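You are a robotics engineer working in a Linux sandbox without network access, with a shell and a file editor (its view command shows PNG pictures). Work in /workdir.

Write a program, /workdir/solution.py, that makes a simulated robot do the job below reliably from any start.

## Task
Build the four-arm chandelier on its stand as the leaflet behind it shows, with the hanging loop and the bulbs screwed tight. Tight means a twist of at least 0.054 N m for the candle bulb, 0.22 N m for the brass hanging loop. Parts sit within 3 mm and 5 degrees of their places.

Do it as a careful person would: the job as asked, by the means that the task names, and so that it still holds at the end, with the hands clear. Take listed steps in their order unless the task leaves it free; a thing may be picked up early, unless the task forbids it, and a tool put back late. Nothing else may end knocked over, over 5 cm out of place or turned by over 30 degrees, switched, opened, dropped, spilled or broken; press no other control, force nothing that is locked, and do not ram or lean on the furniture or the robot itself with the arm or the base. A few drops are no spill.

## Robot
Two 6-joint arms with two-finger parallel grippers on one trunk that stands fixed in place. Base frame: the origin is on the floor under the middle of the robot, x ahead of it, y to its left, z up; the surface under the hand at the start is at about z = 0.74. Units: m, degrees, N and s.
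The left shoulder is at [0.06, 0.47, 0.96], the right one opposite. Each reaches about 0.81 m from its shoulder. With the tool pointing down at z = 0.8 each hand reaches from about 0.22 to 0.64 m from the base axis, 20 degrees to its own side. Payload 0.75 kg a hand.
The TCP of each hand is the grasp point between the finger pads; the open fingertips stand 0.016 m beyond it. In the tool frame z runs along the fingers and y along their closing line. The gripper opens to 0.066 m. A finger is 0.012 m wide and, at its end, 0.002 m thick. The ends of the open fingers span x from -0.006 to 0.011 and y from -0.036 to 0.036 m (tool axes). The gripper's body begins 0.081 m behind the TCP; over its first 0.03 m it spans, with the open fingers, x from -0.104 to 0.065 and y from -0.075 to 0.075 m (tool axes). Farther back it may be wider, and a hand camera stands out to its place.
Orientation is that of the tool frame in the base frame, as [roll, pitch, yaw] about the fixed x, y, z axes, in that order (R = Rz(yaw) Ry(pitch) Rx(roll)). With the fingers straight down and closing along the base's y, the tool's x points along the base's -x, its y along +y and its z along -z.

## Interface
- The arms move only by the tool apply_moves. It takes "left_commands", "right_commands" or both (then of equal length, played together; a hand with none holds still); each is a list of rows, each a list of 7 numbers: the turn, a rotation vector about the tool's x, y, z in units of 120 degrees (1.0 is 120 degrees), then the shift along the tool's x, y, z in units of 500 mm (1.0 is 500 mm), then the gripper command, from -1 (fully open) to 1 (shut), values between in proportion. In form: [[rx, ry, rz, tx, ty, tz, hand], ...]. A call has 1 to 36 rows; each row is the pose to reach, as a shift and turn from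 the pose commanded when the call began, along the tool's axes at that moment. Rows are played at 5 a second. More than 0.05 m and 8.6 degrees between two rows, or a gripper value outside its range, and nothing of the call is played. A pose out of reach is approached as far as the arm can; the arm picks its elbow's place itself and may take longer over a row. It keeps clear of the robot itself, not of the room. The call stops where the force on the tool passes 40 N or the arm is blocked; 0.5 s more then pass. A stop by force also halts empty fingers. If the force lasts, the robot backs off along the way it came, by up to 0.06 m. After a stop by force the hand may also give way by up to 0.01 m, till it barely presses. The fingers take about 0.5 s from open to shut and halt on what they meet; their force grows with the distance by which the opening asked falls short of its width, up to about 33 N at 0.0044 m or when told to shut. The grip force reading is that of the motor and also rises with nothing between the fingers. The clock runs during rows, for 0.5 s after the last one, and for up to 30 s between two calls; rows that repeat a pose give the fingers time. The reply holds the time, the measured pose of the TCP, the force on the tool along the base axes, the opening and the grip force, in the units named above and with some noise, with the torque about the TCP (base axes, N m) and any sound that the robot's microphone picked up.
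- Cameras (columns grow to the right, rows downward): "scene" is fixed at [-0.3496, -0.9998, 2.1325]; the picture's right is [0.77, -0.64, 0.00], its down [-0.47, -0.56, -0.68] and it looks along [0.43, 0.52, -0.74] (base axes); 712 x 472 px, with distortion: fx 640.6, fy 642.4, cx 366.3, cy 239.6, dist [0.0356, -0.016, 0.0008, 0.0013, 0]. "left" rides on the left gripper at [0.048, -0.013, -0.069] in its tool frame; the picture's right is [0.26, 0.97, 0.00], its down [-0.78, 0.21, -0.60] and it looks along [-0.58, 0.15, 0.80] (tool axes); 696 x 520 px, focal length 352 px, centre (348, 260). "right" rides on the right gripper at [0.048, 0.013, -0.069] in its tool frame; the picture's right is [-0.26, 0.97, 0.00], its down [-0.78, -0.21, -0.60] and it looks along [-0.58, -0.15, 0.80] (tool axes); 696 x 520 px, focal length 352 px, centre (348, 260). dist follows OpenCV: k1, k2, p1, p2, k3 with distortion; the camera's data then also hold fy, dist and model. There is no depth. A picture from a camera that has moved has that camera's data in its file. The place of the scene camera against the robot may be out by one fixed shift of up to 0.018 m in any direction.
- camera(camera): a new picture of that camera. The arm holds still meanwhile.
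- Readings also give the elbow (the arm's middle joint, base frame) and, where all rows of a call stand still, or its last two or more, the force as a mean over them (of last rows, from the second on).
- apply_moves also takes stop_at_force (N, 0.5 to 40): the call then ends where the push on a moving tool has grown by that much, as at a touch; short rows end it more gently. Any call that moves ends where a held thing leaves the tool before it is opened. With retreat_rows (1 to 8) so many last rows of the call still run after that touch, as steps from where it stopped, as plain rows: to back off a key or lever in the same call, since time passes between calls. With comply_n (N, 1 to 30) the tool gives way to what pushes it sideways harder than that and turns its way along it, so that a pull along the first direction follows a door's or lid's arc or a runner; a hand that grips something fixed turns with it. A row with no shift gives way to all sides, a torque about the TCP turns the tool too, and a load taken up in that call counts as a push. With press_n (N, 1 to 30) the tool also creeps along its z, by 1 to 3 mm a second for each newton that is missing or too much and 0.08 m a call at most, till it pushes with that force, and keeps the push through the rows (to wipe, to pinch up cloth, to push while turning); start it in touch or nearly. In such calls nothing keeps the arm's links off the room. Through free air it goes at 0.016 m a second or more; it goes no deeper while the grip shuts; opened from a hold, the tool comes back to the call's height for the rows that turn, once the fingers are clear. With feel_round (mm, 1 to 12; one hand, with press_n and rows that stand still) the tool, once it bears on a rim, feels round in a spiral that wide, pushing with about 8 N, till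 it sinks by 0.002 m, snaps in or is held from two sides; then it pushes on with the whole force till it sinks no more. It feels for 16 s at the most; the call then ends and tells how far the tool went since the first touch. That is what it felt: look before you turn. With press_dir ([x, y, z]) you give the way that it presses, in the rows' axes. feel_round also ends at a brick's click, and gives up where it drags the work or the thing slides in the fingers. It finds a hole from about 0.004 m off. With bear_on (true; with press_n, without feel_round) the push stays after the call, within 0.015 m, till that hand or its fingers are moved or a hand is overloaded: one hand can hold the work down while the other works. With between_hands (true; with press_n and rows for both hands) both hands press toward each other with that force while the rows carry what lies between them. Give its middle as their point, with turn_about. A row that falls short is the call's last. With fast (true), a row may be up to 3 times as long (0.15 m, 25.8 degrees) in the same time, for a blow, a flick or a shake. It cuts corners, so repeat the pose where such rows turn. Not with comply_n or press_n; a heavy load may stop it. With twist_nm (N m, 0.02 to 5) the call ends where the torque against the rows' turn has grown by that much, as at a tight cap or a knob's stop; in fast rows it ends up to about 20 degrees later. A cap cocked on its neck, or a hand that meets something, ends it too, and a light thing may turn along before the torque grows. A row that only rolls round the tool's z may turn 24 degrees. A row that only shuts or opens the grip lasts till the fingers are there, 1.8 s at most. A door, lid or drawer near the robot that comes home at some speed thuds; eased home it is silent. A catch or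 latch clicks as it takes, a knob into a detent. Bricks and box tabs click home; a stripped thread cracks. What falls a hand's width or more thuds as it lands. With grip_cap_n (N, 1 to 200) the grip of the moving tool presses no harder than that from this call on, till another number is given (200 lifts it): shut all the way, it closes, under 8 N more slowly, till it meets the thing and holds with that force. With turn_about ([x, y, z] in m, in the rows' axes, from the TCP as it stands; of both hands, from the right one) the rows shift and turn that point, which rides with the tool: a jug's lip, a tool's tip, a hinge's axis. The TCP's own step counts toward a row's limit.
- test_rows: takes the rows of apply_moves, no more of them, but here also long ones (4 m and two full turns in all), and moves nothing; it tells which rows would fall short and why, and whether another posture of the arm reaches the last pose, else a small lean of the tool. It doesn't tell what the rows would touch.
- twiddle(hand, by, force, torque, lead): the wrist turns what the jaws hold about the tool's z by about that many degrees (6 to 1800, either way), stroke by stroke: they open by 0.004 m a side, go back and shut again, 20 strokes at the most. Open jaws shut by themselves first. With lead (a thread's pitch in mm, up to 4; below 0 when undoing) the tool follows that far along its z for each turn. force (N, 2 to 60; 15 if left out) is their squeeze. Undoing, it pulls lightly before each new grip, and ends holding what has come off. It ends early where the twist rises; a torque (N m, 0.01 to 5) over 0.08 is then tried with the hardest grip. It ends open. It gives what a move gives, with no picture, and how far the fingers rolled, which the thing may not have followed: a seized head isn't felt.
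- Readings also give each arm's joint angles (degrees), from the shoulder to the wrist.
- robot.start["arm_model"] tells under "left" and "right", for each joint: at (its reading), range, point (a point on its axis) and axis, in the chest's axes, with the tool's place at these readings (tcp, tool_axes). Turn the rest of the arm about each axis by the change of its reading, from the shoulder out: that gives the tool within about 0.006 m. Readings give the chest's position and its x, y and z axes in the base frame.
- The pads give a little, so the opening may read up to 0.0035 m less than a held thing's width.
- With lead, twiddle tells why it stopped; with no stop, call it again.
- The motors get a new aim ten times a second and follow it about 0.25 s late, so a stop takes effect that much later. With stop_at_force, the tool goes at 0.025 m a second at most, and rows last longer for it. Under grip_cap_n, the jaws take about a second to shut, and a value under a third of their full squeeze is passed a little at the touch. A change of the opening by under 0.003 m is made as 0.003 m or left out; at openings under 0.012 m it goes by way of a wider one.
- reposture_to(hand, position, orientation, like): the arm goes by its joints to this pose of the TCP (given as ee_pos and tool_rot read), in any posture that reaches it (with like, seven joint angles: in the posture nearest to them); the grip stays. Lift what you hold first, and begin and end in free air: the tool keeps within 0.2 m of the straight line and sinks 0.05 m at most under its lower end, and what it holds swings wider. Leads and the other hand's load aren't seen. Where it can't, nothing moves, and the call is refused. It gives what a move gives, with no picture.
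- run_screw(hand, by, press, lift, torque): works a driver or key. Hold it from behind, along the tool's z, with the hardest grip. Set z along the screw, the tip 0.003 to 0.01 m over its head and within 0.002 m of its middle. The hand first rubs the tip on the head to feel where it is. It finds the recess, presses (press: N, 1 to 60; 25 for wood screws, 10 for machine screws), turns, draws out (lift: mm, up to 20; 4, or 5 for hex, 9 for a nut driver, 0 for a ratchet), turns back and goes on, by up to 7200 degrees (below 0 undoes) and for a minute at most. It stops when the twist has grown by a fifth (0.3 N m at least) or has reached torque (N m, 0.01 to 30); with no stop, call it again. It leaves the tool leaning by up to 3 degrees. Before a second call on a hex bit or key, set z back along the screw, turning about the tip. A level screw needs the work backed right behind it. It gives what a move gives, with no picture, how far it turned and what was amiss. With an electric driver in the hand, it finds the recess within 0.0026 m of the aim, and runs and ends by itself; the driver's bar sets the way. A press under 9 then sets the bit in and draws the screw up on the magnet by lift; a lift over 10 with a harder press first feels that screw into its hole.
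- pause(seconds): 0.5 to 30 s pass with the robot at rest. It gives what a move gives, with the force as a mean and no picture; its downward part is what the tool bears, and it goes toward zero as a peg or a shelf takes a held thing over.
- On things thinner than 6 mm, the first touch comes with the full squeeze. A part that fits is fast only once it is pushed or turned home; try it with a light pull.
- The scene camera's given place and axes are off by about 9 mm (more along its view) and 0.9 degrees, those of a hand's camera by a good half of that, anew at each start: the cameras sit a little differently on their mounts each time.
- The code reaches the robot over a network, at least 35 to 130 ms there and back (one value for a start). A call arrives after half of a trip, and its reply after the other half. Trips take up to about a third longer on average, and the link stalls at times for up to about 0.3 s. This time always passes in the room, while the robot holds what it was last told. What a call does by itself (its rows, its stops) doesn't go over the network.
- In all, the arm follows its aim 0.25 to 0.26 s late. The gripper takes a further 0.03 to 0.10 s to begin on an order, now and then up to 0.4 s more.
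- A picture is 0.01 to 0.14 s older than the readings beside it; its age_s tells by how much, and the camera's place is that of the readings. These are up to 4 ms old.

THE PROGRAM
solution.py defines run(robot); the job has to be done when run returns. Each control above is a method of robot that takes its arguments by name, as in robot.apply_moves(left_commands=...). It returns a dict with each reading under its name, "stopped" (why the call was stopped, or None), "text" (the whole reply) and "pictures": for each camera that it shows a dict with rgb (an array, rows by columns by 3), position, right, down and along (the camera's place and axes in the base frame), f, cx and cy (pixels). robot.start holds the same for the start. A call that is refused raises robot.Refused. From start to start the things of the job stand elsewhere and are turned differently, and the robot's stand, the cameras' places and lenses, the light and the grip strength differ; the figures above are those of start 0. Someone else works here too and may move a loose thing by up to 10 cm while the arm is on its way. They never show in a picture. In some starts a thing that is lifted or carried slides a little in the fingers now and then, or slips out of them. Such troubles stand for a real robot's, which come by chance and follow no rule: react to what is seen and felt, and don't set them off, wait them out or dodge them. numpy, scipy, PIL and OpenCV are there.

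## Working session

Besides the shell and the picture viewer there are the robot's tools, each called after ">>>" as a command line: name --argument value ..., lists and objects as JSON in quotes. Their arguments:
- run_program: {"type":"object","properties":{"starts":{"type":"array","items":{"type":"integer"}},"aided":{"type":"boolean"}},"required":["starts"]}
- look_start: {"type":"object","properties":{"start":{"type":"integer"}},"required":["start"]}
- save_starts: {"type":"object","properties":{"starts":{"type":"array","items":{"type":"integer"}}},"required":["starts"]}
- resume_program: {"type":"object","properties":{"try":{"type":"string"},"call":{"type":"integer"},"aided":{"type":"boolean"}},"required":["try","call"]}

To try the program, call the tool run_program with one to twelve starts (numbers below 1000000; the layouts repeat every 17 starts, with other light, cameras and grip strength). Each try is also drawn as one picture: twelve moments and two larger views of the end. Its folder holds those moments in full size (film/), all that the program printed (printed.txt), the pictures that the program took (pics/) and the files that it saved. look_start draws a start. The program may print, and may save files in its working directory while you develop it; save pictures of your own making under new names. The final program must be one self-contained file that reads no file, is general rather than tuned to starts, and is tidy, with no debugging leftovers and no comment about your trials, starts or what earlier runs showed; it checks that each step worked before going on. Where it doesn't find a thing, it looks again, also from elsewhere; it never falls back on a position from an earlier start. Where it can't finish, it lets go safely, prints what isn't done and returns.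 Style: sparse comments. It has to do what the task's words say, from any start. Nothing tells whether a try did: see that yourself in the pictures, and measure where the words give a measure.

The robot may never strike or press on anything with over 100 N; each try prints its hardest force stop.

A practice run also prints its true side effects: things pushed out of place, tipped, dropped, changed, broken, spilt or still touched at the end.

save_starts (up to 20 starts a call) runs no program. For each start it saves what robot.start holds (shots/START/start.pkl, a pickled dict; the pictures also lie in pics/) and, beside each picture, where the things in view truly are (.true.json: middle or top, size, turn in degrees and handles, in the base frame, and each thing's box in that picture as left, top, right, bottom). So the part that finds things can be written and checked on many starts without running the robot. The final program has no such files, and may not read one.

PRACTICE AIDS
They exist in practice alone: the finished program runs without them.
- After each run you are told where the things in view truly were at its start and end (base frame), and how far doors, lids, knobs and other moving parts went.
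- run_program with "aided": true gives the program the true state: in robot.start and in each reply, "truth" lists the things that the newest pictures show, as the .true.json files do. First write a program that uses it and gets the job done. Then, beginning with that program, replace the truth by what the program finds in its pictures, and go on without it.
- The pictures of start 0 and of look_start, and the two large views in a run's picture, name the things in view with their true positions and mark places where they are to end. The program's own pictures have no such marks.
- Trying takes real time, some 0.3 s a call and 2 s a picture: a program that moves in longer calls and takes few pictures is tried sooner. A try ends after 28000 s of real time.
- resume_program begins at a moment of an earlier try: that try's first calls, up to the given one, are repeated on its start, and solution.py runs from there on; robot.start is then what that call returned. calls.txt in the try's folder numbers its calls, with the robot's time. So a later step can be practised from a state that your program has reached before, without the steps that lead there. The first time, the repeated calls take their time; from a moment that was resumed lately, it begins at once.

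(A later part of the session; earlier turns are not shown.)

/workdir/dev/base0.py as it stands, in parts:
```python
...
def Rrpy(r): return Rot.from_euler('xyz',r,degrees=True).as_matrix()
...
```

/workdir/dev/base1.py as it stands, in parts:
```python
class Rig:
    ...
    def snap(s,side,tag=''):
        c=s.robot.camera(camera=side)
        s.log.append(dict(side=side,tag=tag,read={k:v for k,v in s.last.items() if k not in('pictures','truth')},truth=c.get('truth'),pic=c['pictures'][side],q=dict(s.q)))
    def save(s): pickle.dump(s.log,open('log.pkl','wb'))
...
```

View /workdir/tmp/m.jpg

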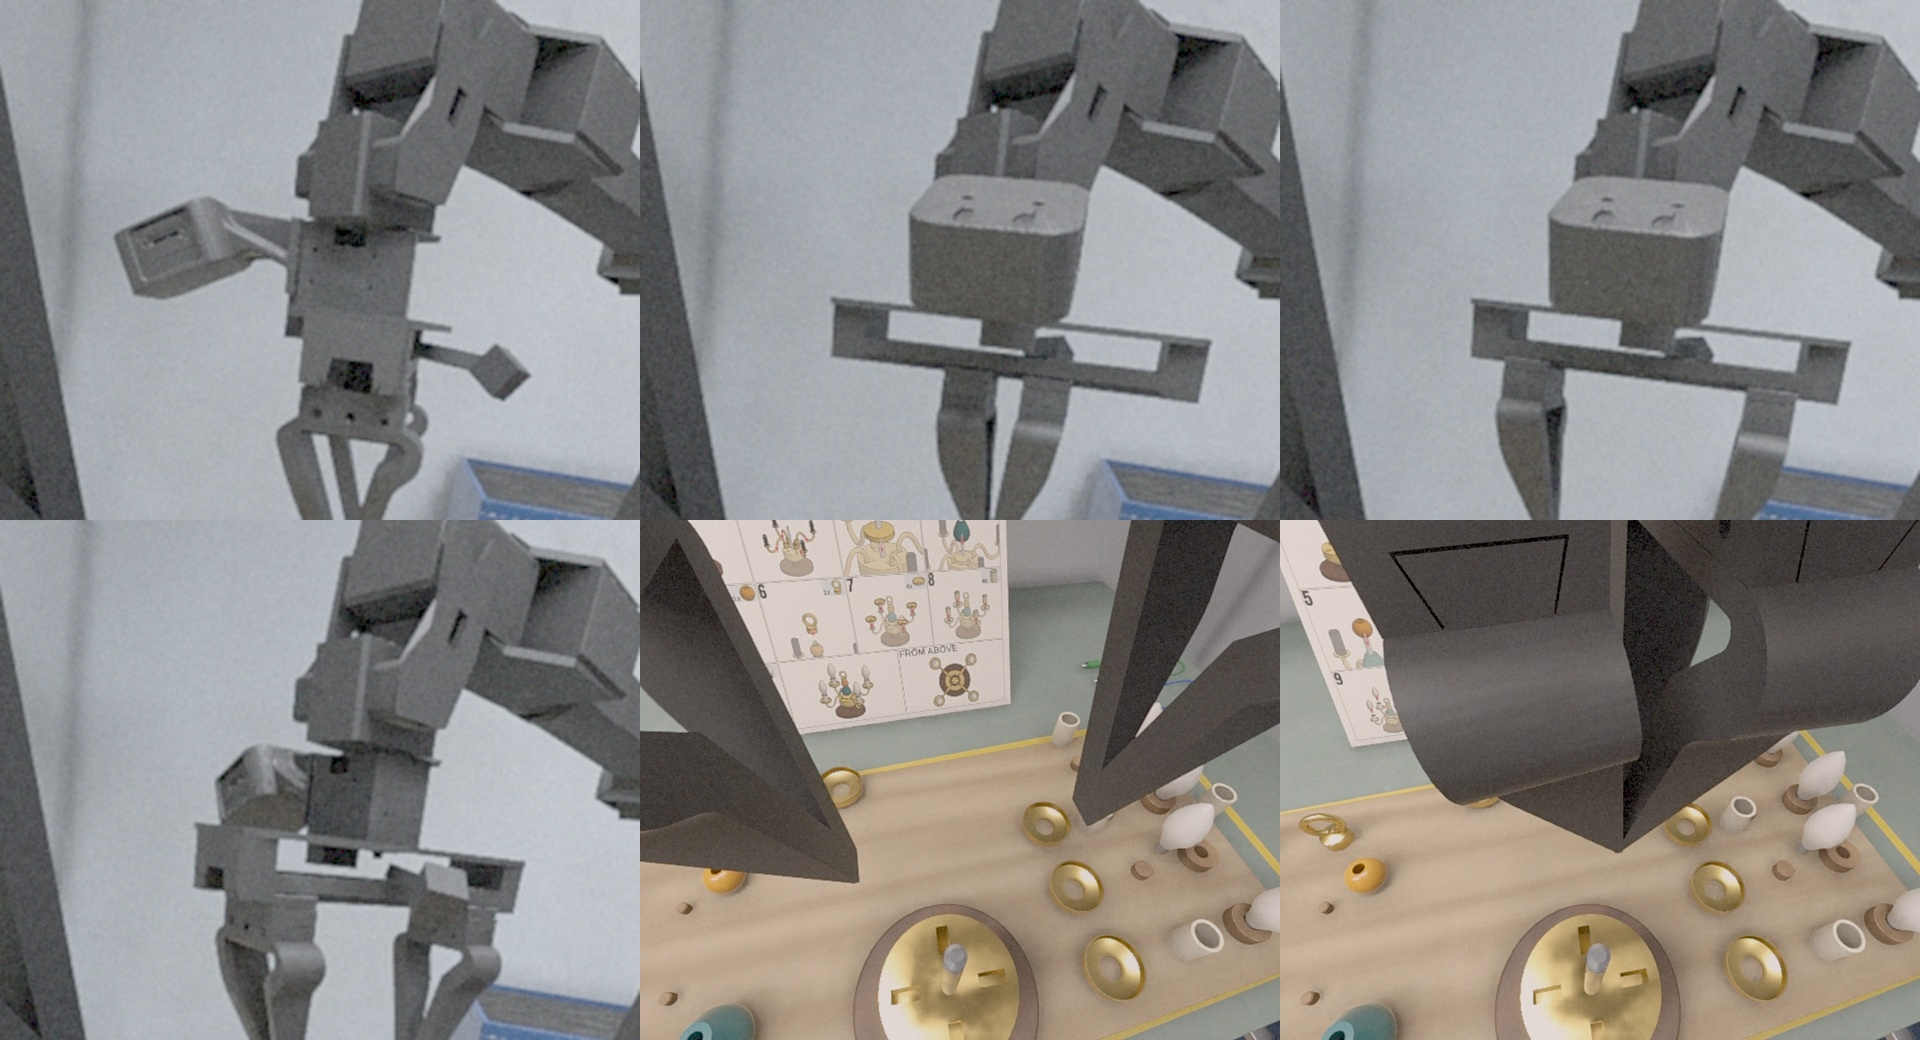

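```bash
cd /workdir; cat > tmp/sfm.py <<'E'
import sys;sys.path.insert(0,'dev')
from base0 import *
import cv2
from scipy.optimize import least_squares
log=pickle.load(open('runs/008_start16/log.pkl','rb'))
K=np.array([[352,0,347.5],[0,352,259.5],[0,0,1.]])
out={}
for i,l in enumerate(log):
    if l['tag']=='grip':continue
    p=l['pic'];Rc=np.array([p['right'],p['down'],p['along']]).T;Rc=Rot.from_matrix(Rc).as_matrix();c=np.array(p['position'])
    X=[];U=[]
    for t in l['truth']:
        b=t.get('box')
        if b and 'arm' not in t['name'] and 'body' not in t['name'] and min(b)>1 and b[2]<694 and b[3]<518:
            X.append(t['centre']);U.append([(b[0]+b[2])/2,(b[1]+b[3])/2])
    if len(X)<4: continue
    X=np.array(X);U=np.array(U)
    def f(x):
        Y=(X-c-x[:3])@(Rot.from_rotvec(x[3:]).as_matrix()@Rc)
        return np.r_[(352*Y[:,:2]/Y[:,2:]+[348,260]-U).ravel(),x[:3]/.005]
    s=least_squares(f,np.zeros(6),loss='soft_l1',f_scale=1.)
    Rt=Rrpy(l['read'][l['side']+'_tool_rot'])
    print(i,l['side'],len(X),(s.x[:3]*1e3).round(1),np.degrees(s.x[3:]).round(1),'tool',np.degrees(Rt.T@s.x[3:]).round(1),np.round(np.median(np.abs(s.fun)),1),np.round(l['read'][l['side']+'_joint angles']).astype(int))
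print(log[0]['truth'][0], len(log[0]['truth']),set(t['name'] for l in log for t in l['truth']))
for l in log[:2]+log[22:24]:
    p=l['pic'];Rt=Rrpy(l['read'][l['side']+'_tool_rot']);print(Rt.T@(p['position']-np.array(l['read'][l['side']+'_ee_pos'])),(Rt.T@np.array([p['right'],p['down'],p['along']]).T).T.ravel())
E
python3 tmp/sfm.py | sed 's/  */ /g'
```

```text
{'name': 'brass chandelier body', 'centre': [0.342, -0.101, 0.848], 'size': [0.152, 0.152, 0.193], 'yaw': 129.0, 'tilt': 0, 'foot_top_z': [0.752, 0.945]} 16 {'curved brass arm', 'amber bead', 'brass drip pan', 'teal baluster', 'brass clamping plate', 'brass chandelier body', 'ivory candle sleeve'}
[ 0.0479 -0.0123 -0.0695] [ 0.2575 0.9662 -0.0006 -0.7758 0.2064 -0.5964 -0.5762 0.1541 0.8027]
[ 0.0477 -0.0124 -0.0692] [ 0.2576 0.9662 -0.0002 -0.7745 0.2065 -0.5978 -0.5776 0.1541 0.8017]
[ 0.0479 0.0123 -0.0699] [-0.255 0.9669 0.0017 -0.7765 -0.2037 -0.5963 -0.5761 -0.1534 0.8028]
[ 0.0477 0.0126 -0.0705] [-0.2541 0.9671 -0.0003 -0.7761 -0.2041 -0.5967 -0.5771 -0.1514 0.8025]
```

```bash
cd /workdir; cat > tmp/sfm.py <<'E'
import sys;sys.path.insert(0,'dev')
from base0 import *
import cv2,itertools
from scipy.optimize import least_squares
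from scipy.sparse import lil_matrix
log=[l for l in pickle.load(open('runs/008_start16/log.pkl','rb')) if l['tag']!='grip']
sift=cv2.SIFT_create(3000,contrastThreshold=.02)
F=[];C=[];RR=[]
for l in log:
    p=l['pic'];g=cv2.cvtColor(p['rgb'],cv2.COLOR_RGB2GRAY);g=(255*(g/255.)**.7).astype(np.uint8)
    m=(cv2.blur(p['rgb'].max(2),(15,15))>45).astype(np.uint8);m=cv2.erode(m,np.ones((13,13)))
    k,d=sift.detectAndCompute(g,m);F.append((np.array([a.pt for a in k])-.25,d))
    RR.append(Rot.from_matrix(np.array([p['right'],p['down'],p['along']]).T).as_matrix());C.append(p['position'])
C=np.array(C);RR=np.array(RR);K=np.array([[352,0,347.5],[0,352,259.5],[0,0,1.]])
bf=cv2.BFMatcher();M=[]
def rays(u): return np.c_[(u-K[:2,2])/352,np.ones(len(u))]
for i,j in itertools.combinations(range(len(log)),2):
    m=[a for a,b in bf.knnMatch(F[i][1],F[j][1],k=2) if a.distance<.72*b.distance]
    if len(m)<15: continue
    u=F[i][0][[a.queryIdx for a in m]];v=F[j][0][[a.trainIdx for a in m]]
    ok=np.linalg.norm(u-v,axis=1)>3;u,v=u[ok],v[ok]
    if len(u)<15: continue
    E,inl=cv2.findEssentialMat(u,v,K,cv2.USAC_MAGSAC,.999,1.)
    if E is None or inl.sum()<15: continue
    inl=inl.ravel()>0;s=np.random.permutation(inl.sum())[:50]
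    M+=[(i,j,*a,*b) for a,b in zip(rays(u[inl])[s],rays(v[inl])[s])]
M=np.array(M);I=M[:,0].astype(int);J=M[:,1].astype(int);print(len(M))
n=len(log)
def f(x,sc):
    x=x.reshape(n,6);c=C+x[:,:3];R=Rot.from_rotvec(x[:,3:]).as_matrix()@RR
    a=np.einsum('nij,nj->ni',R[I],M[:,2:5]);b=np.einsum('nij,nj->ni',R[J],M[:,5:8]);t=c[J]-c[I]
    e=np.einsum('ni,ni->n',np.cross(a,b),t)/np.sqrt((np.cross(t,a)**2).sum(1)+(np.cross(t,b)**2).sum(1))*352
    e=np.sign(e)*sc*np.sqrt(np.log1p((e/sc)**2))
    return np.r_[e/.5,(x/[.005,.005,.005,.05,.05,.05]).ravel()]
S=lil_matrix((len(M)+6*n,6*n))
for k in range(6): S[np.arange(len(M)),I*6+k]=1;S[np.arange(len(M)),J*6+k]=1
S[len(M)+np.arange(6*n),np.arange(6*n)]=1
x=np.zeros(6*n)
from scipy.optimize._numdiff import approx_derivative,group_columns
S=S.tocsr();gr=group_columns(S)
for sc in [20,10,5,3,1.5,.7,.7]:
  for it in range(8):
    r=f(x,sc);Jm=approx_derivative(f,x,args=(sc,),sparsity=(S,gr),method='2-point');H=(Jm.T@Jm).toarray();x=x-.7*np.linalg.solve(H,Jm.T@r)
  print(sc,np.median(np.abs(r[:len(M)]))*.5)
x=x.reshape(n,6)
for i,l in enumerate(log):
    Rt=Rrpy(l['read'][l['side']+'_tool_rot'])
    print(i,l['side'][0],((I==i)|(J==i)).sum(),(x[i,:3]*1e3).round(1),np.degrees(x[i,3:]).round(1),'tool',np.degrees(Rt.T@x[i,3:]).round(1),np.round(l['read'][l['side']+'_joint angles']).astype(int))
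pickle.dump((C+x[:,:3],Rot.from_rotvec(x[:,3:]).as_matrix()@RR),open('tmp/sfm16.pkl','wb'))
E
time python3 tmp/sfm.py | sed 's/  */ /g'
```

```text
21391
20 0.7067507407234501
10 0.5809118392520902
5 0.49011395693596255
3 0.4523922892848186
1.5 0.39159126569431163
0.7 0.3217673531086757
0.7 0.3096066947240652
0 l 108 [-9.8 4.5 21.7] [ 3.6 -5.6 -1.2] tool [-3.5 5.3 2.1] [ 26 -7 0 121 3 58 -91]
1 l 1430 [ 7.1 1.2 12.1] [ 1.3 -6.2 -1.2] tool [-5.9 -2.5 0.6] [ 61 14 0 82 -14 85 4]
2 l 109 [-61.5 -25.8 -4.9] [ 6.1 -16.1 3.3] tool [-13.3 9.6 -6.3] [ 26 32 0 60 -14 89 -76]
3 l 1263 [10.4 1.1 6.5] [ 1.8 -6. -1.9] tool [-3.4 -5.5 0.6] [ 57 1 0 107 -10 80 43]
4 l 1671 [ 8.2 3.1 12.6] [ 2.1 -6. -0.8] tool [-5.3 -3.2 1.3] [47 24 0 66 -8 82 6]
5 l 731 [ 9.1 8.8 13.8] [ 2.4 -4.7 -1.8] tool [-4. 2.7 2.8] [ 39 -27 0 131 -13 58 -62]
6 l 1140 [1.8 2.5 4.2] [ 1.8 -6.4 -1.2] tool [ 1.7 -5.4 3.7] [59 9 0 89 1 58 89]
7 l 1457 [3.5 1.1 3.3] [ 2. -6.5 -1.1] tool [ 0.5 -6.1 3.2] [56 21 0 75 8 67 77]
8 l 1285 [ 9.8 8.2 15.8] [ 2.4 -4.3 -1.9] tool [-2.2 3. 3.8] [ 39 -21 0 125 1 50 -84]
9 l 1219 [22.2 45.9 60.4] [ 1.8 0.3 -5.3] tool [-0.5 1.7 5.3] [ 42 -18 0 131 4 48 33]
10 l 1502 [6.8 0.1 8.5] [ 2.4 -6.3 0.2] tool [-3. -6. 0.4] [44 46 0 32 1 97 40]
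11 l 1215 [ -2.2 11.3 -23.3] [ 3. -8.5 -1.7] tool [-6.9 -5.6 2.4] [ 18 5 0 96 4 77 -15]
12 l 458 [-30.6 -18.7 -38.7] [ 3.8 -14.8 2.3] tool [-13.9 6.6 1.4] [ 28 22 0 91 14 60 -79]
13 l 1111 [ 9.8 11.1 6.4] [ 2.9 -3.6 -2.7] tool [-2.6 -1.9 4.3] [ 17 -4 0 121 18 45 -9]
14 l 1048 [-29. -16.7 -15.9] [ 3.8 -14.3 1.5] tool [-9.9 10.9 1.7] [ 34 28 0 76 -10 53 -85]
15 l 1031 [10.7 1.2 10.2] [ 1.1 -5.6 -2.8] tool [-4.8 -1.2 3.9] [ 59 -2 0 121 -25 41 -5]
16 l 1489 [ 3.5 10.8 -10.6] [ 2.1 -8.4 -2.2] tool [-8. -3.8 0.9] [ 33 12 0 91 -14 76 -16]
17 l 0 [0. 0. 0.] [0. 0. 0.] tool [0. 0. 0.] [ 37 9 0 111 9 51 105]
18 l 195 [ -4.5 -42.3 -25.5] [ 4.2 -11.6 0.6] tool [-2.6 11.2 4.5] [ 32 16 0 98 10 40 -123]
19 l 1211 [14.6 7.9 4.4] [ 2.4 -4.7 -3. ] tool [-4.9 -0.6 3.6] [ 28 0 0 123 1 50 -32]
20 l 1255 [ 11.8 -93.2 20.4] [ 5.7 -4.7 7.2] tool [-5.1 -6.2 -6.5] [60 11 0 86 -3 78 72]
21 l 1161 [ 7.3 0.2 12.9] [ 0.8 -6.1 -1.6] tool [-5.9 -1.3 1.9] [ 68 10 0 91 -15 71 -3]
22 r 526 [ 4. -15.7 12.7] [-1. -3.5 -0.6] tool [2.1 3. 0.5] [ 23 14 0 89 -19 57 -94]
23 r 1130 [ 22. -35.1 38.5] [-1.2 0.6 1.9] tool [ 0.8 0.8 -2. ] [ 58 -1 0 104 -9 65 63]
24 r 953 [ 6.8 -5.7 1.1] [-1.9 -3.2 -1.2] tool [3.5 1.8 0.2] [ 62 18 0 79 -16 70 -18]
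25 r 82 [20.3 24.1 18.1] [-66.3 46.4 4.7] tool [ 51. -58.5 -23.2] [ 38 5 0 112 -15 60 128]
26 r 1149 [ 3.4 -8.8 -0.9] [-1.6 -4.2 -0.5] tool [ 3.5 2.5 -1.3] [ 46 34 0 55 -6 63 -59]
27 r 1238 [13.9 -9.3 30. ] [-1.9 -0.2 -0.9] tool [1.9 1. 0. ] [ 60 -8 0 115 -18 53 33]
28 r 319 [16.4 39.7 9.5] [-5.8 -4. -8. ] tool [ 5.7 -0.2 9. ] [ 29 43 0 58 -12 89 14]
29 r 298 [ 16.7 -10.9 10.8] [-1.2 -0.9 0.5] tool [ 0.5 1. -1.1] [ 23 10 0 112 23 39 -89]
30 r 102 [-60. 23.7 -54.4] [-32.1 -15.4 -14.1] tool [-11.4 -31. 19.3] [20 25 0 82 13 84 94]
31 r 1486 [11.2 -3.5 16.2] [-2.2 -1.3 -0.8] tool [ 2.6 -0.4 0.5] [ 40 -3 0 106 3 69 17]
32 r 1179 [ -1.3 -8.9 -12.8] [-1.5 -5. -0.2] tool [ 4.8 0.2 -2. ] [ 42 14 0 87 3 53 -37]
33 r 540 [ 4.1 23.2 -5.6] [-3.9 -4. -3.1] tool [ 2.7 -4.9 3. ] [35 2 0 98 10 82 45]
34 r 1192 [ 6.3 -5.8 -4.7] [-2.3 -3.6 -0.6] tool [ 4.2 -0.6 -0.2] [54 8 0 91 2 71 4]
35 r 1355 [ 8.6 2. 17. ] [-2.3 -1.7 -1.9] tool [3.1 1. 1.1] [ 56 -6 0 111 -17 65 13]
36 r 77 [-9.1 -8.1 -3.1] [-2. -5.9 -0.8] tool [ 1.8 5.9 -1.5] [ 43 43 0 36 5 80 -102]
37 r 1473 [ 8.4 1.9 10.7] [-2.5 -1.7 -1.2] tool [ 3.1 -0.9 0.5] [ 46 -5 0 109 6 63 24]
38 r 211 [ 6.5 2.6 -18.4] [-3.7 -5.1 -1.4] tool [-0.7 -6.4 0.6] [44 5 0 95 15 75 81]
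39 r 915 [13.3 -9.9 9.6] [-0.6 -1.2 0.7] tool [ 0.8 0.2 -1.3] [ 11 0 0 116 26 40 -96]
40 r 730 [14.3 16.1 11.8] [-3. -2.2 -3.1] tool [ 3.2 -3. 2. ] [ 54 -5 0 109 -14 65 70]
41 r 22 [-9.6 -0.6 -1.7] [-1.7 -5.6 -0.8] tool [ 2.5 5.4 -0.1] [ 27 33 0 54 14 94 -111]
42 r 1107 [-16.6 2.3 -41.8] [ -2.7 -10.8 -1.2] tool [ 2.4 -10.8 1.4] [41 36 0 48 1 99 42]
43 r 1394 [-12.5 10.1 -9.6] [-2.8 -6. -2.6] tool [5.9 1.4 3.7] [ 51 22 0 66 -13 98 -22]
44 r 1125 [ -1.6 62.3 -32.2] [-5.7 -7.3 -6.9] tool [ 5.6 -7.2 7.1] [51 24 0 61 0 96 51]
45 r 704 [ -6.9 -6. -43. ] [-1.5 -8.5 -0.6] tool [ 1.5 -8.5 0.7] [51 25 0 61 0 96 51]
46 r 694 [-16.2 7.9 -28.7] [-2.5 -7.6 -2.7] tool [7.6 2.5 2.8] [ 51 25 0 60 0 96 -39]
47 r 660 [-10. -7.8 -23.3] [-1.7 -6.7 -1.1] tool [6.7 1.6 1.2] [ 51 25 0 60 0 96 -39]
48 r 32 [-31.1 -2.1 -0.1] [ 1.1 -10.5 1.6] tool [-8.2 -6.7 -1.5] [51 25 0 60 0 96 96]
real	1m10.595s
user	1m19.303s
sys	0m0.763s
```

```bash
cd /workdir; cat > tmp/top.py <<'E'
import sys;sys.path.insert(0,'dev')
from base0 import *
import cv2
ims=[]
for st in [14,3]:
    p=pickle.load(open(f'shots/{st}/start.pkl','rb'))['pictures']['scene']
    ys,xs=np.meshgrid(.42-np.arange(1500)/1500,.7-np.arange(750)/1500)
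    X=np.dstack([xs,ys,xs*0+.752])-p['position']
    Y=X@np.array([p['right'],p['down'],p['along']]).T
    K=np.array([[p['f'],0,p['cx']],[0,p['fy'],p['cy']],[0,0,1]])
    u=cv2.projectPoints(Y.reshape(-1,3),np.zeros(3),np.zeros(3),K,p['dist'])[0].reshape(750,1500,2).astype(np.float32)
    im=cv2.remap(p['rgb'][:,:,::-1].copy(),u[...,0],u[...,1],cv2.INTER_CUBIC)
    for k in range(20):
        cv2.line(im,(int((.02+k*.05)*1500),0),(int((.02+k*.05)*1500),750),(255,0,0),1);cv2.putText(im,'%.2f'%(.4-k*.05),(int((.02+k*.05)*1500),15),0,.5,(0,0,255),1)
        cv2.line(im,(0,k*75),(1500,k*75),(255,0,0),1);cv2.putText(im,'%.2f'%(.7-k*.05),(0,k*75),0,.5,(0,0,255),1)
    ims.append(im)
cv2.imwrite('tmp/m.jpg',np.vstack(ims))
E
python3 tmp/top.py
```

```text
(no output)
```

View /workdir/tmp/m.jpg

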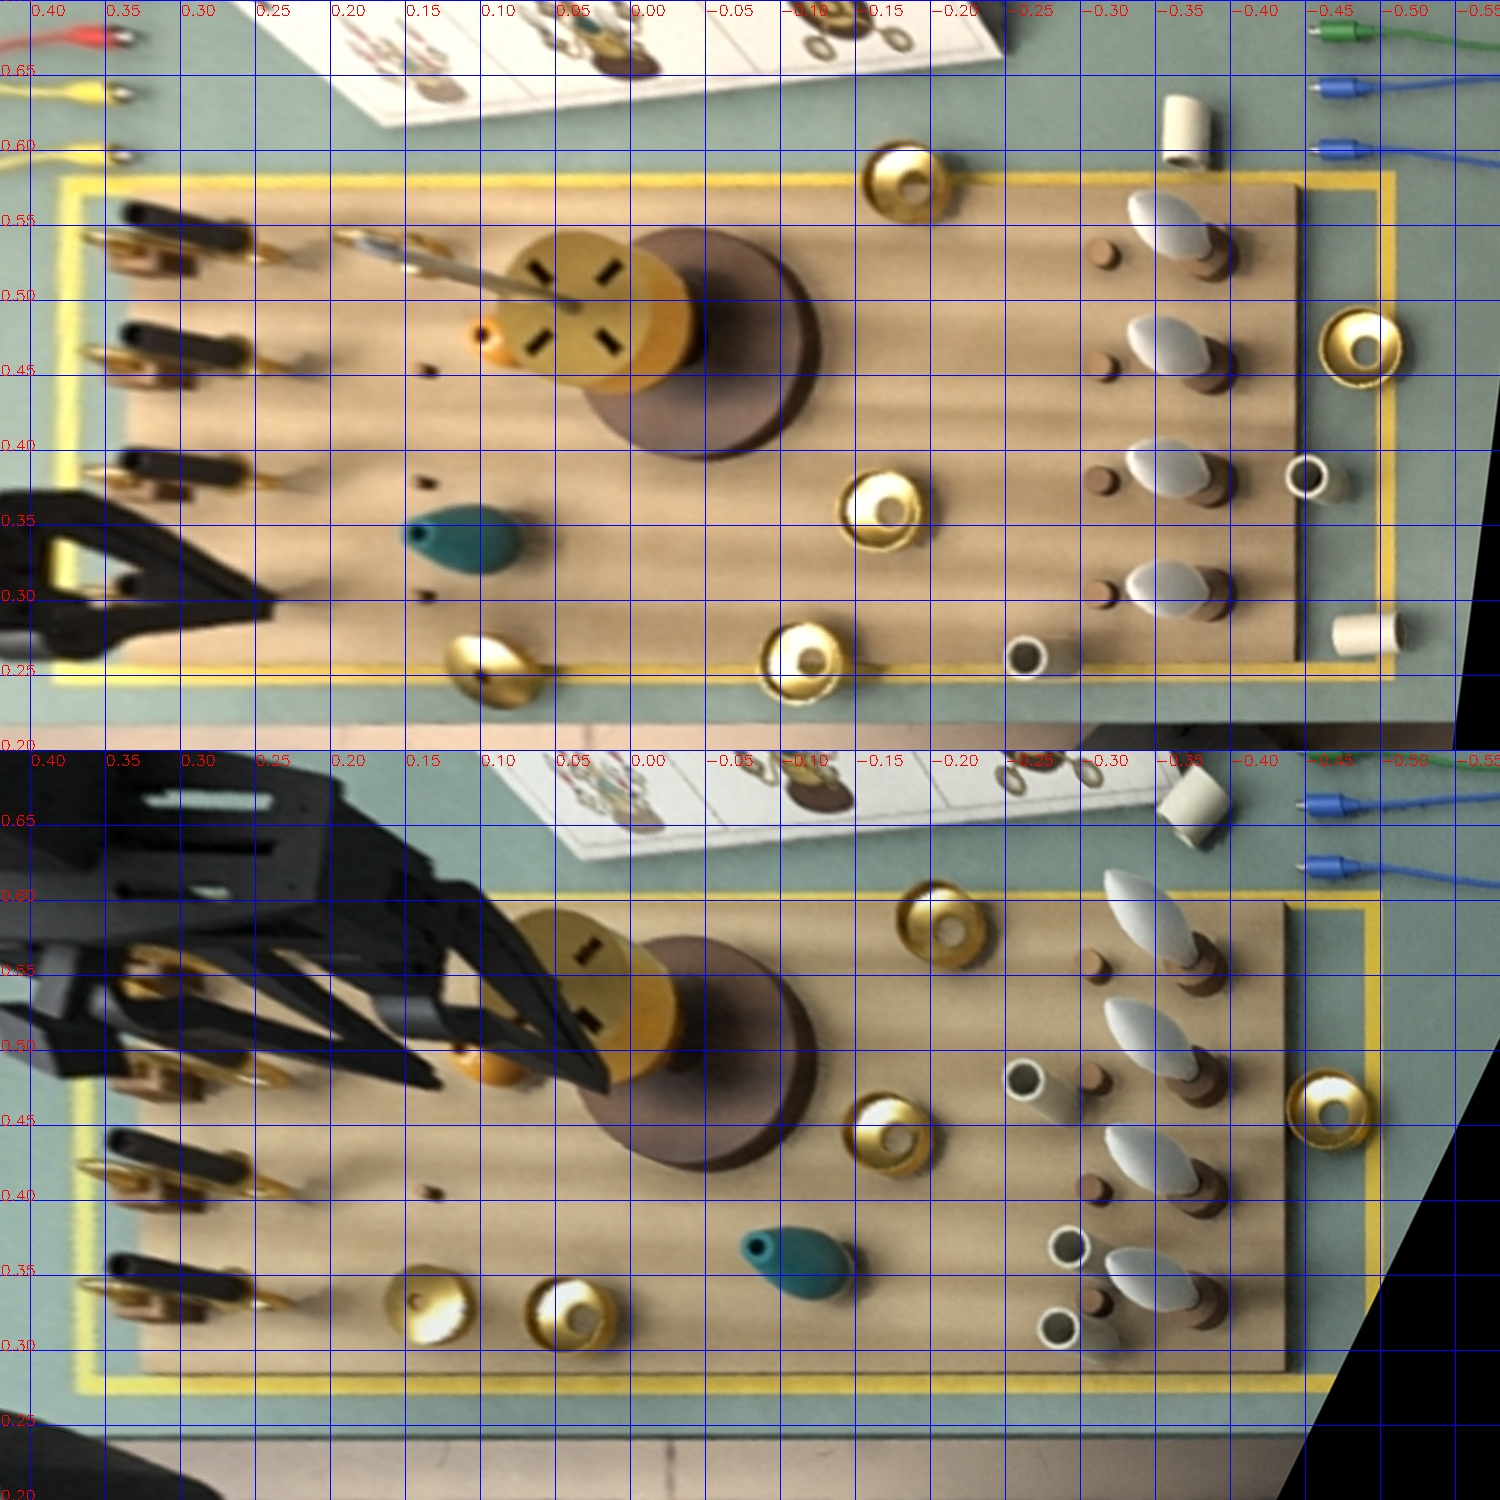

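```bash
cd /workdir; cat > dev/s00_head.py <<'E'
"""Assembles the four-arm chandelier with two arms and their hand cameras."""
import cv2
import numpy as np
from scipy import ndimage
from scipy.interpolate import CubicSpline
from scipy.spatial import ConvexHull, cKDTree
from scipy.spatial.transform import Rotation

MM = 0.001
DEG = np.pi / 180
UP = np.array([0.0, 0.0, 1.0])


# ---------------------------------------------------------------- poses

def rx(a):
    c, s = np.cos(a * DEG), np.sin(a * DEG)
    return np.array([[1, 0, 0], [0, c, -s], [0, s, c]])


def ry(a):
    c, s = np.cos(a * DEG), np.sin(a * DEG)
    return np.array([[c, 0, s], [0, 1, 0], [-s, 0, c]])


def rz(a):
    c, s = np.cos(a * DEG), np.sin(a * DEG)
    return np.array([[c, -s, 0], [s, c, 0], [0, 0, 1]])


def turn(vector):
    return cv2.Rodrigues(np.asarray(vector, float))[0]


def turn_vector(R):
    return Rotation.from_matrix(R).as_rotvec()


def pose(p=(0, 0, 0), R=np.eye(3)):
    T = np.eye(4)
    T[:3, :3], T[:3, 3] = R, p
    return T


def inv(T):
    return pose(-T[:3, :3].T @ T[:3, 3], T[:3, :3].T)


def apply(T, points):
    return points @ T[:3, :3].T + T[:3, 3]


def nudged(T, twist):
    """T shifted by twist[:3] and turned about its own origin by twist[3:]."""
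    return pose(T[:3, 3] + twist[:3], turn(twist[3:]) @ T[:3, :3])


def shifted(T, shift):
    return pose(T[:3, 3] + shift, T[:3, :3])


def twist_between(A, B):
    return np.r_[B[:3, 3] - A[:3, 3], turn_vector(B[:3, :3] @ A[:3, :3].T)]


def norm(v):
    return np.sqrt((v * v).sum(-1))


def unit(v):
    return v / np.maximum(norm(v), 1e-12)[..., None]


def heading(v):
    return np.arctan2(v[1], v[0]) / DEG


def wrap(angle, period=360.0):
    return (angle + period / 2) % period - period / 2


def lean(T):
    return np.arccos(np.clip(T[2, 2], -1, 1)) / DEG

E
cat > dev/s10_solids.py <<'E'

# ---------------------------------------------------------------- solids

class Solid:
    """Surface points with normals; a point with a tangent lies on a sharp edge."""

    def __init__(self):
        self.points, self.normals, self.tangents = (np.zeros((0, 3)) for _ in range(3))
        self.links = np.zeros((0, 2), int)

    def add_sheet(self, points, normals):
        ids = len(self.points) + np.arange(points[..., 0].size).reshape(points.shape[:2])
        around = np.c_[ids.ravel(), np.roll(ids, 1, 1).ravel()]
        along = np.c_[ids[1:].ravel(), ids[:-1].ravel()]
        self.links = np.vstack([self.links, around, along])
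        self.add_edge(points.reshape(-1, 3), normals.reshape(-1, 3), 0)

    def add_edge(self, points, normals, tangents):
        self.points = np.vstack([self.points, points])
        self.normals = np.vstack([self.normals, np.broadcast_to(normals, points.shape)])
        self.tangents = np.vstack([self.tangents, np.broadcast_to(tangents, points.shape)])


class Lathe(Solid):
    """A profile of (radius, height) in mm, from below outward and up, turned about z."""
    CELL, MARGIN = 0.25 * MM, 40 * MM

    def __init__(self, *strokes, at=(0, 0, 0), hidden=()):
        super().__init__()
        self.at = np.array(at) * MM
        curves = [self.curve(np.array(s, float) * MM) for s in strokes]
        self.outline = np.vstack([c[0] for c in curves])
        for k, (line, normal) in enumerate(curves):
            if np.ptp(line[:, 1]) > 0.5 * MM and line[:, 0].max() > 0:
                ring = self.ring(48)
                self.add_sheet(self.spun(line, ring) + self.at, self.spun(normal, ring))
            following = curves[(k + 1) % len(curves)][1][0]
            if line[-1, 0] > MM and normal[-1] @ following < 0.9 and k not in hidden:
                ring = self.ring(int(line[-1, 0] * 6500) + 16)
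                self.add_edge(self.spun(line[-1:], ring)[0] + self.at,
                              self.spun(unit(normal[-1:] + following), ring)[0], np.cross(UP, ring))
        self.table = None

    @staticmethod
    def curve(knots):
        s = np.r_[0, np.cumsum(norm(np.diff(knots, axis=0)))]
        t = np.linspace(0, s[-1], int(s[-1] / MM) + 2)
        spline = CubicSpline(s, knots)
        return spline(t), unit(spline(t, 1))[:, ::-1] * [1, -1]

    @staticmethod
    def ring(count):
        a = np.arange(count) * 2 * np.pi / count
        return np.c_[np.cos(a), np.sin(a), 0 * a]

    @staticmethod
    def spun(line, ring):
        return line[:, None, :1] * ring + line[:, None, 1:] * UP

    def distance(self, X):
        if self.table is None:
            self.low = np.array([self.outline[:, 0].max(), 0]) * -1 + [0, self.outline[:, 1].min()] - self.MARGIN
            size = ((self.outline.max(0) + self.MARGIN - self.low) / self.CELL).astype(int)
            inside = np.zeros(size[::-1], np.uint8)
            for mirror in (1, -1):
                corners = (self.outline * [mirror, 1] - self.low) / self.CELL
                cv2.fillPoly(inside, [np.round(corners).astype(np.int32)], 1)
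            outer, inner = (cv2.distanceTransform(m, cv2.DIST_L2, 5) for m in (1 - inside, inside))
            self.table = (outer - inner + 0.5 * (1 - 2.0 * inside) * 0 + 0.5).T * self.CELL
        X = X - self.at
        return lookup(self.table, self.low, self.CELL, np.hypot(X[..., 0], X[..., 1]), X[..., 2])


class Tube(Solid):
    """A round bar bent through (x, z) points in mm."""
    CELL, MARGIN = 0.5 * MM, 40 * MM

    def __init__(self, knots, radius):
        super().__init__()
        self.radius = radius * MM
        self.line, across = Lathe.curve(np.array(knots, float) * MM)
        ring = Lathe.ring(20)
        normals = np.insert(across, 1, 0, 1)[:, None] * ring[:, :1] + ring[:, 1:2] * [0, 1, 0]
        self.add_sheet(np.insert(self.line, 1, 0, 1)[:, None] + normals * self.radius, normals)
        self.table = None

    def distance(self, X):
        if self.table is None:
            self.low = self.line.min(0) - self.MARGIN
            size = ((self.line.max(0) + self.MARGIN - self.low) / self.CELL).astype(int)
            grid = np.indices(size).transpose(1, 2, 0) * self.CELL + self.low
            self.table = cKDTree(self.line).query(grid)[0]
        return np.hypot(lookup(self.table, self.low, self.CELL, X[..., 0], X[..., 2]), X[..., 1]) - self.radius


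class Box(Solid):
    """A box between two corners in mm; a flat one is only an outline drawn on a surface."""

    def __init__(self, low, high, yaw=0.0, step=1.0, hollow=False):
        super().__init__()
        low, high = np.array(low) * MM, np.array(high) * MM
        self.middle, self.half, self.R = (low + high) / 2, (high - low) / 2, rz(yaw)
        self.flat = self.half[2] == 0
        for axis in range(2 if self.flat else 3):
            count = int(2 * self.half[axis] / (step * MM)) + 1
            along = ((np.arange(count) + 0.5) / count * 2 - 1)[:, None] * self.half * np.eye(3)[axis]
            for signs in ((1, 1), (-1, 1), (1, -1), (-1, -1))[:2 if self.flat else 4]:
                side = np.insert(signs, axis, 0)
                normal = unit(side * [1.0, 1.0, 0.0 if self.flat else 1.0]) * (-1 if hollow else 1)
                self.add_edge((self.middle + side * self.half + along) @ self.R.T, self.R @ normal, self.R[:, axis])

    def distance(self, X):
        if self.flat:
            return np.ones(X.shape[:-1])
        d = np.abs(X @ self.R - self.middle) - self.half
        return norm(np.maximum(d, 0)) + np.minimum(d.max(-1), 0)


def lookup(table, low, cell, a, b):
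    i, j = (a - low[0]) / cell, (b - low[1]) / cell
    ic, jc = np.clip(i, 0, table.shape[0] - 1), np.clip(j, 0, table.shape[1] - 1)
    near = table[(ic + 0.5).astype(int), (jc + 0.5).astype(int)]
    beyond = np.hypot(i - ic, j - jc) * cell
    return np.where(beyond > 0, np.hypot(near, beyond), near)


class Shape:
    def __init__(self, *solids):
        self.solids = solids
        self.points, self.normals, self.tangents = (
            np.vstack([getattr(s, name) for s in solids]) for name in ("points", "normals", "tangents"))
        starts = np.cumsum([0] + [len(s.points) for s in solids])
        self.links = np.vstack([s.links + k for s, k in zip(solids, starts)])
        self.sharp = np.flatnonzero(norm(self.tangents) > 0)
        self.low, self.high = self.points.min(0), self.points.max(0)
        self.middle = (self.low + self.high) / 2
        self.reach = norm(self.points - self.middle).max()

    def distance(self, X):
        return np.min([s.distance(X) for s in self.solids], axis=0)

    def contour(self, eye):
        """Points of the outline and of sharp edges as seen from eye, with normals across the view."""
        facing = ((eye - self.points) * self.normals).sum(1)
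        i, j = self.links[facing[self.links[:, 0]] * facing[self.links[:, 1]] < 0].T
        w = (facing[i] / (facing[i] - facing[j]))[:, None]
        smooth = self.points[i] * (1 - w) + self.points[j] * w
        across = np.cross(self.tangents[self.sharp], unit(eye - self.points[self.sharp]))
        clear = norm(across) > 0.3
        k, across = self.sharp[clear], unit(across[clear])
        across *= np.where((across * self.normals[k]).sum(1) < 0, -1, 1)[:, None]
        self.dev = np.r_[i, k], np.r_[j, k], np.r_[w[:, 0], 0 * k]
        return (np.vstack([smooth, self.points[k]]),
                np.vstack([unit(self.normals[i] * (1 - w) + self.normals[j] * w), across]))

E
cat > dev/shapes_dev.py <<'E'
P0=dict(
 st_r=76,st_h=18,st_e=3,hub_r=45,hub_z0=55,hub_z=78,rod_r=5,rod_top=193,sl_a=17,sl_b=35,sl_w=4,
 te_l=9,te_w=4,te_h=20,tu_r=4,so_x=92,so_r=9,so_i=7.3,so_top=84,fl_r=14,fl_z=39,fl_t=2,
 a1x=0.3,a1z=27,a2x=6,a2z=37,a3x=16,a3z=41,a4x=27,a4z=35,a5x=36,a5z=22,a6x=48,a6z=8,a7x=64,a7z=3,a8x=80,a8z=9,a9x=90,a9z=24,
 pl_r=26.5,pl_z=6,pl_m=10.3,pl_h=12,pl_i=5.8,
 ba_r0=12,ba_r1=21,ba_r2=24,ba_r3=21.5,ba_r4=15,ba_r5=10,ba_h=52,ba_i=5.8,
 be_r0=8,be_r1=14.5,be_r2=17,be_r3=14.5,be_r4=8,be_h=30,be_i=5.8,
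 lo_r=11,lo_h=11,lo_m=8,lo_t=16,lo_R=14,lo_z=31,lo_b=3.2,
 pa_r=27.5,pa_h=15,pa_z=6,pa_w=26,pa_i=10,pa_f=2,pa_b=14,pa_y=8,
 sv_r=13.5,sv_i=10.3,sv_h=40,
 bu_b=7,bu_z=20,bu_r0=8,bu_r1=13,bu_r2=17,bu_r3=16,bu_r4=11,bu_r5=5,bu_h=90,
 tr_x=157.5,tr_y=385,ho_y=360,ho_l=15,ho_w=10.5,ho_h=16,pg_y=190,pg_r=4,pg_h=8,sp_y=-260,sp_r=8.5,sp_h=10,bh_y=-335,bh_r=16,bh_h=14,bh_i=8.5,
 tp_x0=-170,tp_x1=170,tp_y0=-448,tp_y1=448,tp_w=12)
def chain(*pts): return [[a,b] for a,b in zip(pts,pts[1:])]
def make(kind,P):
    class p: pass
    p.__dict__
    for k,v in P.items(): setattr(p,k,v)
    if kind=='body':
        e=p.st_e
        return Shape(Lathe([(0,0),(p.st_r,0)],[(p.st_r,0),(p.st_r,p.st_h-e)],[(p.st_r,p.st_h-e),(p.st_r-.29*e,p.st_h-.29*e),(p.st_r-e,p.st_h)],
            *chain((p.st_r-e,p.st_h),(18,p.st_h),(11,36)),[(11,36),(30,43),(p.hub_r,p.hub_z0)],*chain((p.hub_r,p.hub_z0),(p.hub_r,p.hub_z),(p.rod_r,p.hub_z),(p.rod_r,p.rod_top-2),(p.rod_r-2,p.rod_top),(0,p.rod_top)),hidden=(3,4,8,9)),
            *[Box((p.sl_a,-p.sl_w,p.hub_z),(p.sl_b,p.sl_w,p.hub_z),45+90*k,hollow=True) for k in range(4)])
    if kind=='arm':
        z=p.fl_z
        return Shape(Box((-p.te_l,-p.te_w,0),(p.te_l,p.te_w,p.te_h)),
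            Tube([(0,p.te_h-1)]+[(P[f'a{k}x'],P[f'a{k}z']) for k in range(1,10)]+[(p.so_x,z+1)],p.tu_r),
            Lathe(*chain((0,z),(p.fl_r,z),(p.fl_r,z+p.fl_t),(p.so_r,z+p.fl_t),(p.so_r,p.so_top-1.5),(p.so_r-.8,p.so_top),(p.so_i,p.so_top),(p.so_i,p.so_top-18),(0,p.so_top-18)),at=(p.so_x,0,0),hidden=(3,6)))
    if kind=='plate':
        return Shape(Lathe(*chain((p.pl_i,0),(p.pl_r,0),(p.pl_r,p.pl_z)),[(p.pl_r,p.pl_z),(16,p.pl_m),(p.pl_i,p.pl_h)],[(p.pl_i,p.pl_h),(p.pl_i,0)]))
    if kind=='baluster':
        h=p.ba_h
        return Shape(Lathe([(p.ba_i,0),(p.ba_r0,0)],[(p.ba_r0,0),(p.ba_r1,7),(p.ba_r2,18),(p.ba_r3,29),(p.ba_r4,42),(p.ba_r5,h)],*chain((p.ba_r5,h),(p.ba_i,h),(p.ba_i,0))))
    if kind=='bead':
        h=p.be_h
        return Shape(Lathe([(p.be_i,0),(p.be_r0,0)],[(p.be_r0,0),(p.be_r1,6),(p.be_r2,15),(p.be_r3,24),(p.be_r4,h)],*chain((p.be_r4,h),(p.be_i,h),(p.be_i,0)),hidden=(0,1)))
    if kind=='loop':
        a=np.radians(np.arange(-90,271,30))
        return Shape(Lathe(*chain((0,0),(p.lo_r,0),(p.lo_r,p.lo_h)),[(p.lo_r,p.lo_h),(p.lo_m,(p.lo_h+p.lo_t)/2+.5),(0,p.lo_t)]),Tube(np.c_[p.lo_R*np.cos(a),p.lo_z+p.lo_R*np.sin(a)],p.lo_b))
    if kind=='pan':
        return Shape(Lathe(*chain((p.pa_i,0),(p.pa_b,0),(p.pa_r,p.pa_z),(p.pa_r,p.pa_h),(p.pa_w,p.pa_h),(p.pa_w,p.pa_y),(p.pa_i,p.pa_f),(p.pa_i,0)),hidden=(0,)))
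    if kind=='sleeve':
        return Shape(Lathe(*chain((p.sv_i,0),(p.sv_r,0),(p.sv_r,p.sv_h),(p.sv_i,p.sv_h),(p.sv_i,0))))
    if kind=='bulb':
        return Shape(Lathe(*chain((0,0),(p.bu_b,0),(p.bu_b,p.bu_z),(p.bu_r0,p.bu_z)),[(p.bu_r0,p.bu_z),(p.bu_r1,30),(p.bu_r2,44),(p.bu_r3,58),(p.bu_r4,72),(p.bu_r5,83),(0,p.bu_h)],hidden=(1,)))
    if kind=='tray':
        S=[Box((-p.tr_x,-p.tr_y,-12),(p.tr_x,p.tr_y,0),step=3)]
        for x in (-112.5,-37.5,37.5,112.5):
            S+=[Box((x-p.ho_w,p.ho_y-p.ho_l,0),(x+p.ho_w,p.ho_y+p.ho_l,p.ho_h)),
                Lathe(*chain((0,0),(p.pg_r,0),(p.pg_r,p.pg_h),(0,p.pg_h)),at=(x,p.pg_y,0)),
                Lathe(*chain((0,0),(p.sp_r,0),(p.sp_r,p.sp_h),(0,p.sp_h)),at=(x,p.sp_y,0)),
                Lathe(*chain((p.bh_i,0),(p.bh_r,0),(p.bh_r,p.bh_h),(p.bh_i,p.bh_h),(p.bh_i,0)),at=(x,p.bh_y,0))]
        return Shape(*S)
    if kind=='tape':
        w=p.tp_w
        return Shape(Box((p.tp_x0,p.tp_y0,-12),(p.tp_x1,p.tp_y1,-12),step=3),Box((p.tp_x0+w,p.tp_y0+w,-12),(p.tp_x1-w,p.tp_y1-w,-12),step=3,hollow=True))
PREFIX=dict(body=('st','hub','rod','sl'),arm=('te','tu','so','fl')+tuple(f'a{k}{c}' for k in range(1,10) for c in 'xz'),plate=('pl',),baluster=('ba',),bead=('be',),loop=('lo',),pan=('pa',),sleeve=('sv',),bulb=('bu',),tray=('tr','ho','pg','sp','bh'),tape=('tp',))
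E
cat > dev/s20_kin.py <<'E'

# ---------------------------------------------------------------- the arm's geometry

SHOULDER = {"left": np.array([0.06, 0.47, 0.96]), "right": np.array([0.06, -0.47, 0.96])}
MIRROR = {"left": -1.0, "right": 1.0}
UPPER_ARM, FOREARM, HAND = np.array([0.0595, 0.0, 0.3]), 0.3, 0.1997
DOWN = np.diag([-1.0, 1.0, -1.0])


def forward(side, q):
    m = MIRROR[side]
    upper = rz(m * q[0]) @ ry(q[1])
    fore = upper @ ry(q[2])
    R = fore @ rz(m * q[3]) @ ry(q[4]) @ rz(m * q[5])
    return pose(SHOULDER[side] + upper @ UPPER_ARM + fore[:, 2] * FOREARM + R[:, 2] * HAND, R)


def inverse(side, T):
    """Joint angles for a pose of the tool, or None if it is out of reach."""
    m, upper = MIRROR[side], norm(UPPER_ARM)
    wrist = T[:3, 3] - T[:3, 2] * HAND - SHOULDER[side]
    cosine = (wrist @ wrist - upper ** 2 - FOREARM ** 2) / (2 * upper * FOREARM)
    if cosine > 0.999:
        return None
    bend, crank = np.arccos(cosine), np.arctan2(UPPER_ARM[0], UPPER_ARM[2])
    swing = heading(wrist)
    pitch = (np.arctan2(np.hypot(*wrist[:2]), wrist[2]) - crank
             - np.arctan2(FOREARM * np.sin(bend), upper + FOREARM * cosine)) / DEG
    elbow = (bend + crank) / DEG
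    M = (rz(swing) @ ry(pitch + elbow)).T @ T[:3, :3]
    return np.array([m * swing, pitch, elbow, m * heading(M[:, 2]), lean(M), m * heading([-M[2, 0], M[2, 1]])])

E
cat > tmp/init16.py <<'E'
import pickle,sys
for f in ['s00_head','s10_solids','s20_kin','shapes_dev']: exec(open(f'dev/{f}.py').read())
from scipy.optimize import least_squares
log=[l for l in pickle.load(open('runs/008_start16/log.pkl','rb')) if l['tag']!='grip']
C,RR=pickle.load(open('tmp/sfm16.pkl','rb'))
out={}
for side in ['left','right']:
    ids=[i for i,l in enumerate(log) if l['side']==side]
    def cams(x):
        o=[]
        for i in ids:
            l=log[i];p=l['pic'];Tc=pose(p['position'],Rotation.from_matrix(np.array([p['right'],p['down'],p['along']]).T).as_matrix())
            q=np.delete(l['read'][side+'_joint angles'],2)
            o.append(forward(side,q+x)@inv(forward(side,q))@Tc)
        return o
    f=lambda x:np.r_[np.concatenate([twist_between(T,pose(C[i],RR[i]))/[.005,.005,.005,.01,.01,.01] for i,T in zip(ids,cams(x))]),x/2]
    s=least_squares(f,np.zeros(6),loss='cauchy');print(side,s.x.round(2))
    out.update(zip(ids,cams(s.x)))
pickle.dump(out,open('tmp/cams16.pkl','wb'))
E
python3 tmp/init16.py
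```

```text
left [ 0.68 -0.89 -0.63 -5.78 -0.69  0.24]
right [ 0.18  0.57 -1.33 -3.72  0.62  1.61]
```

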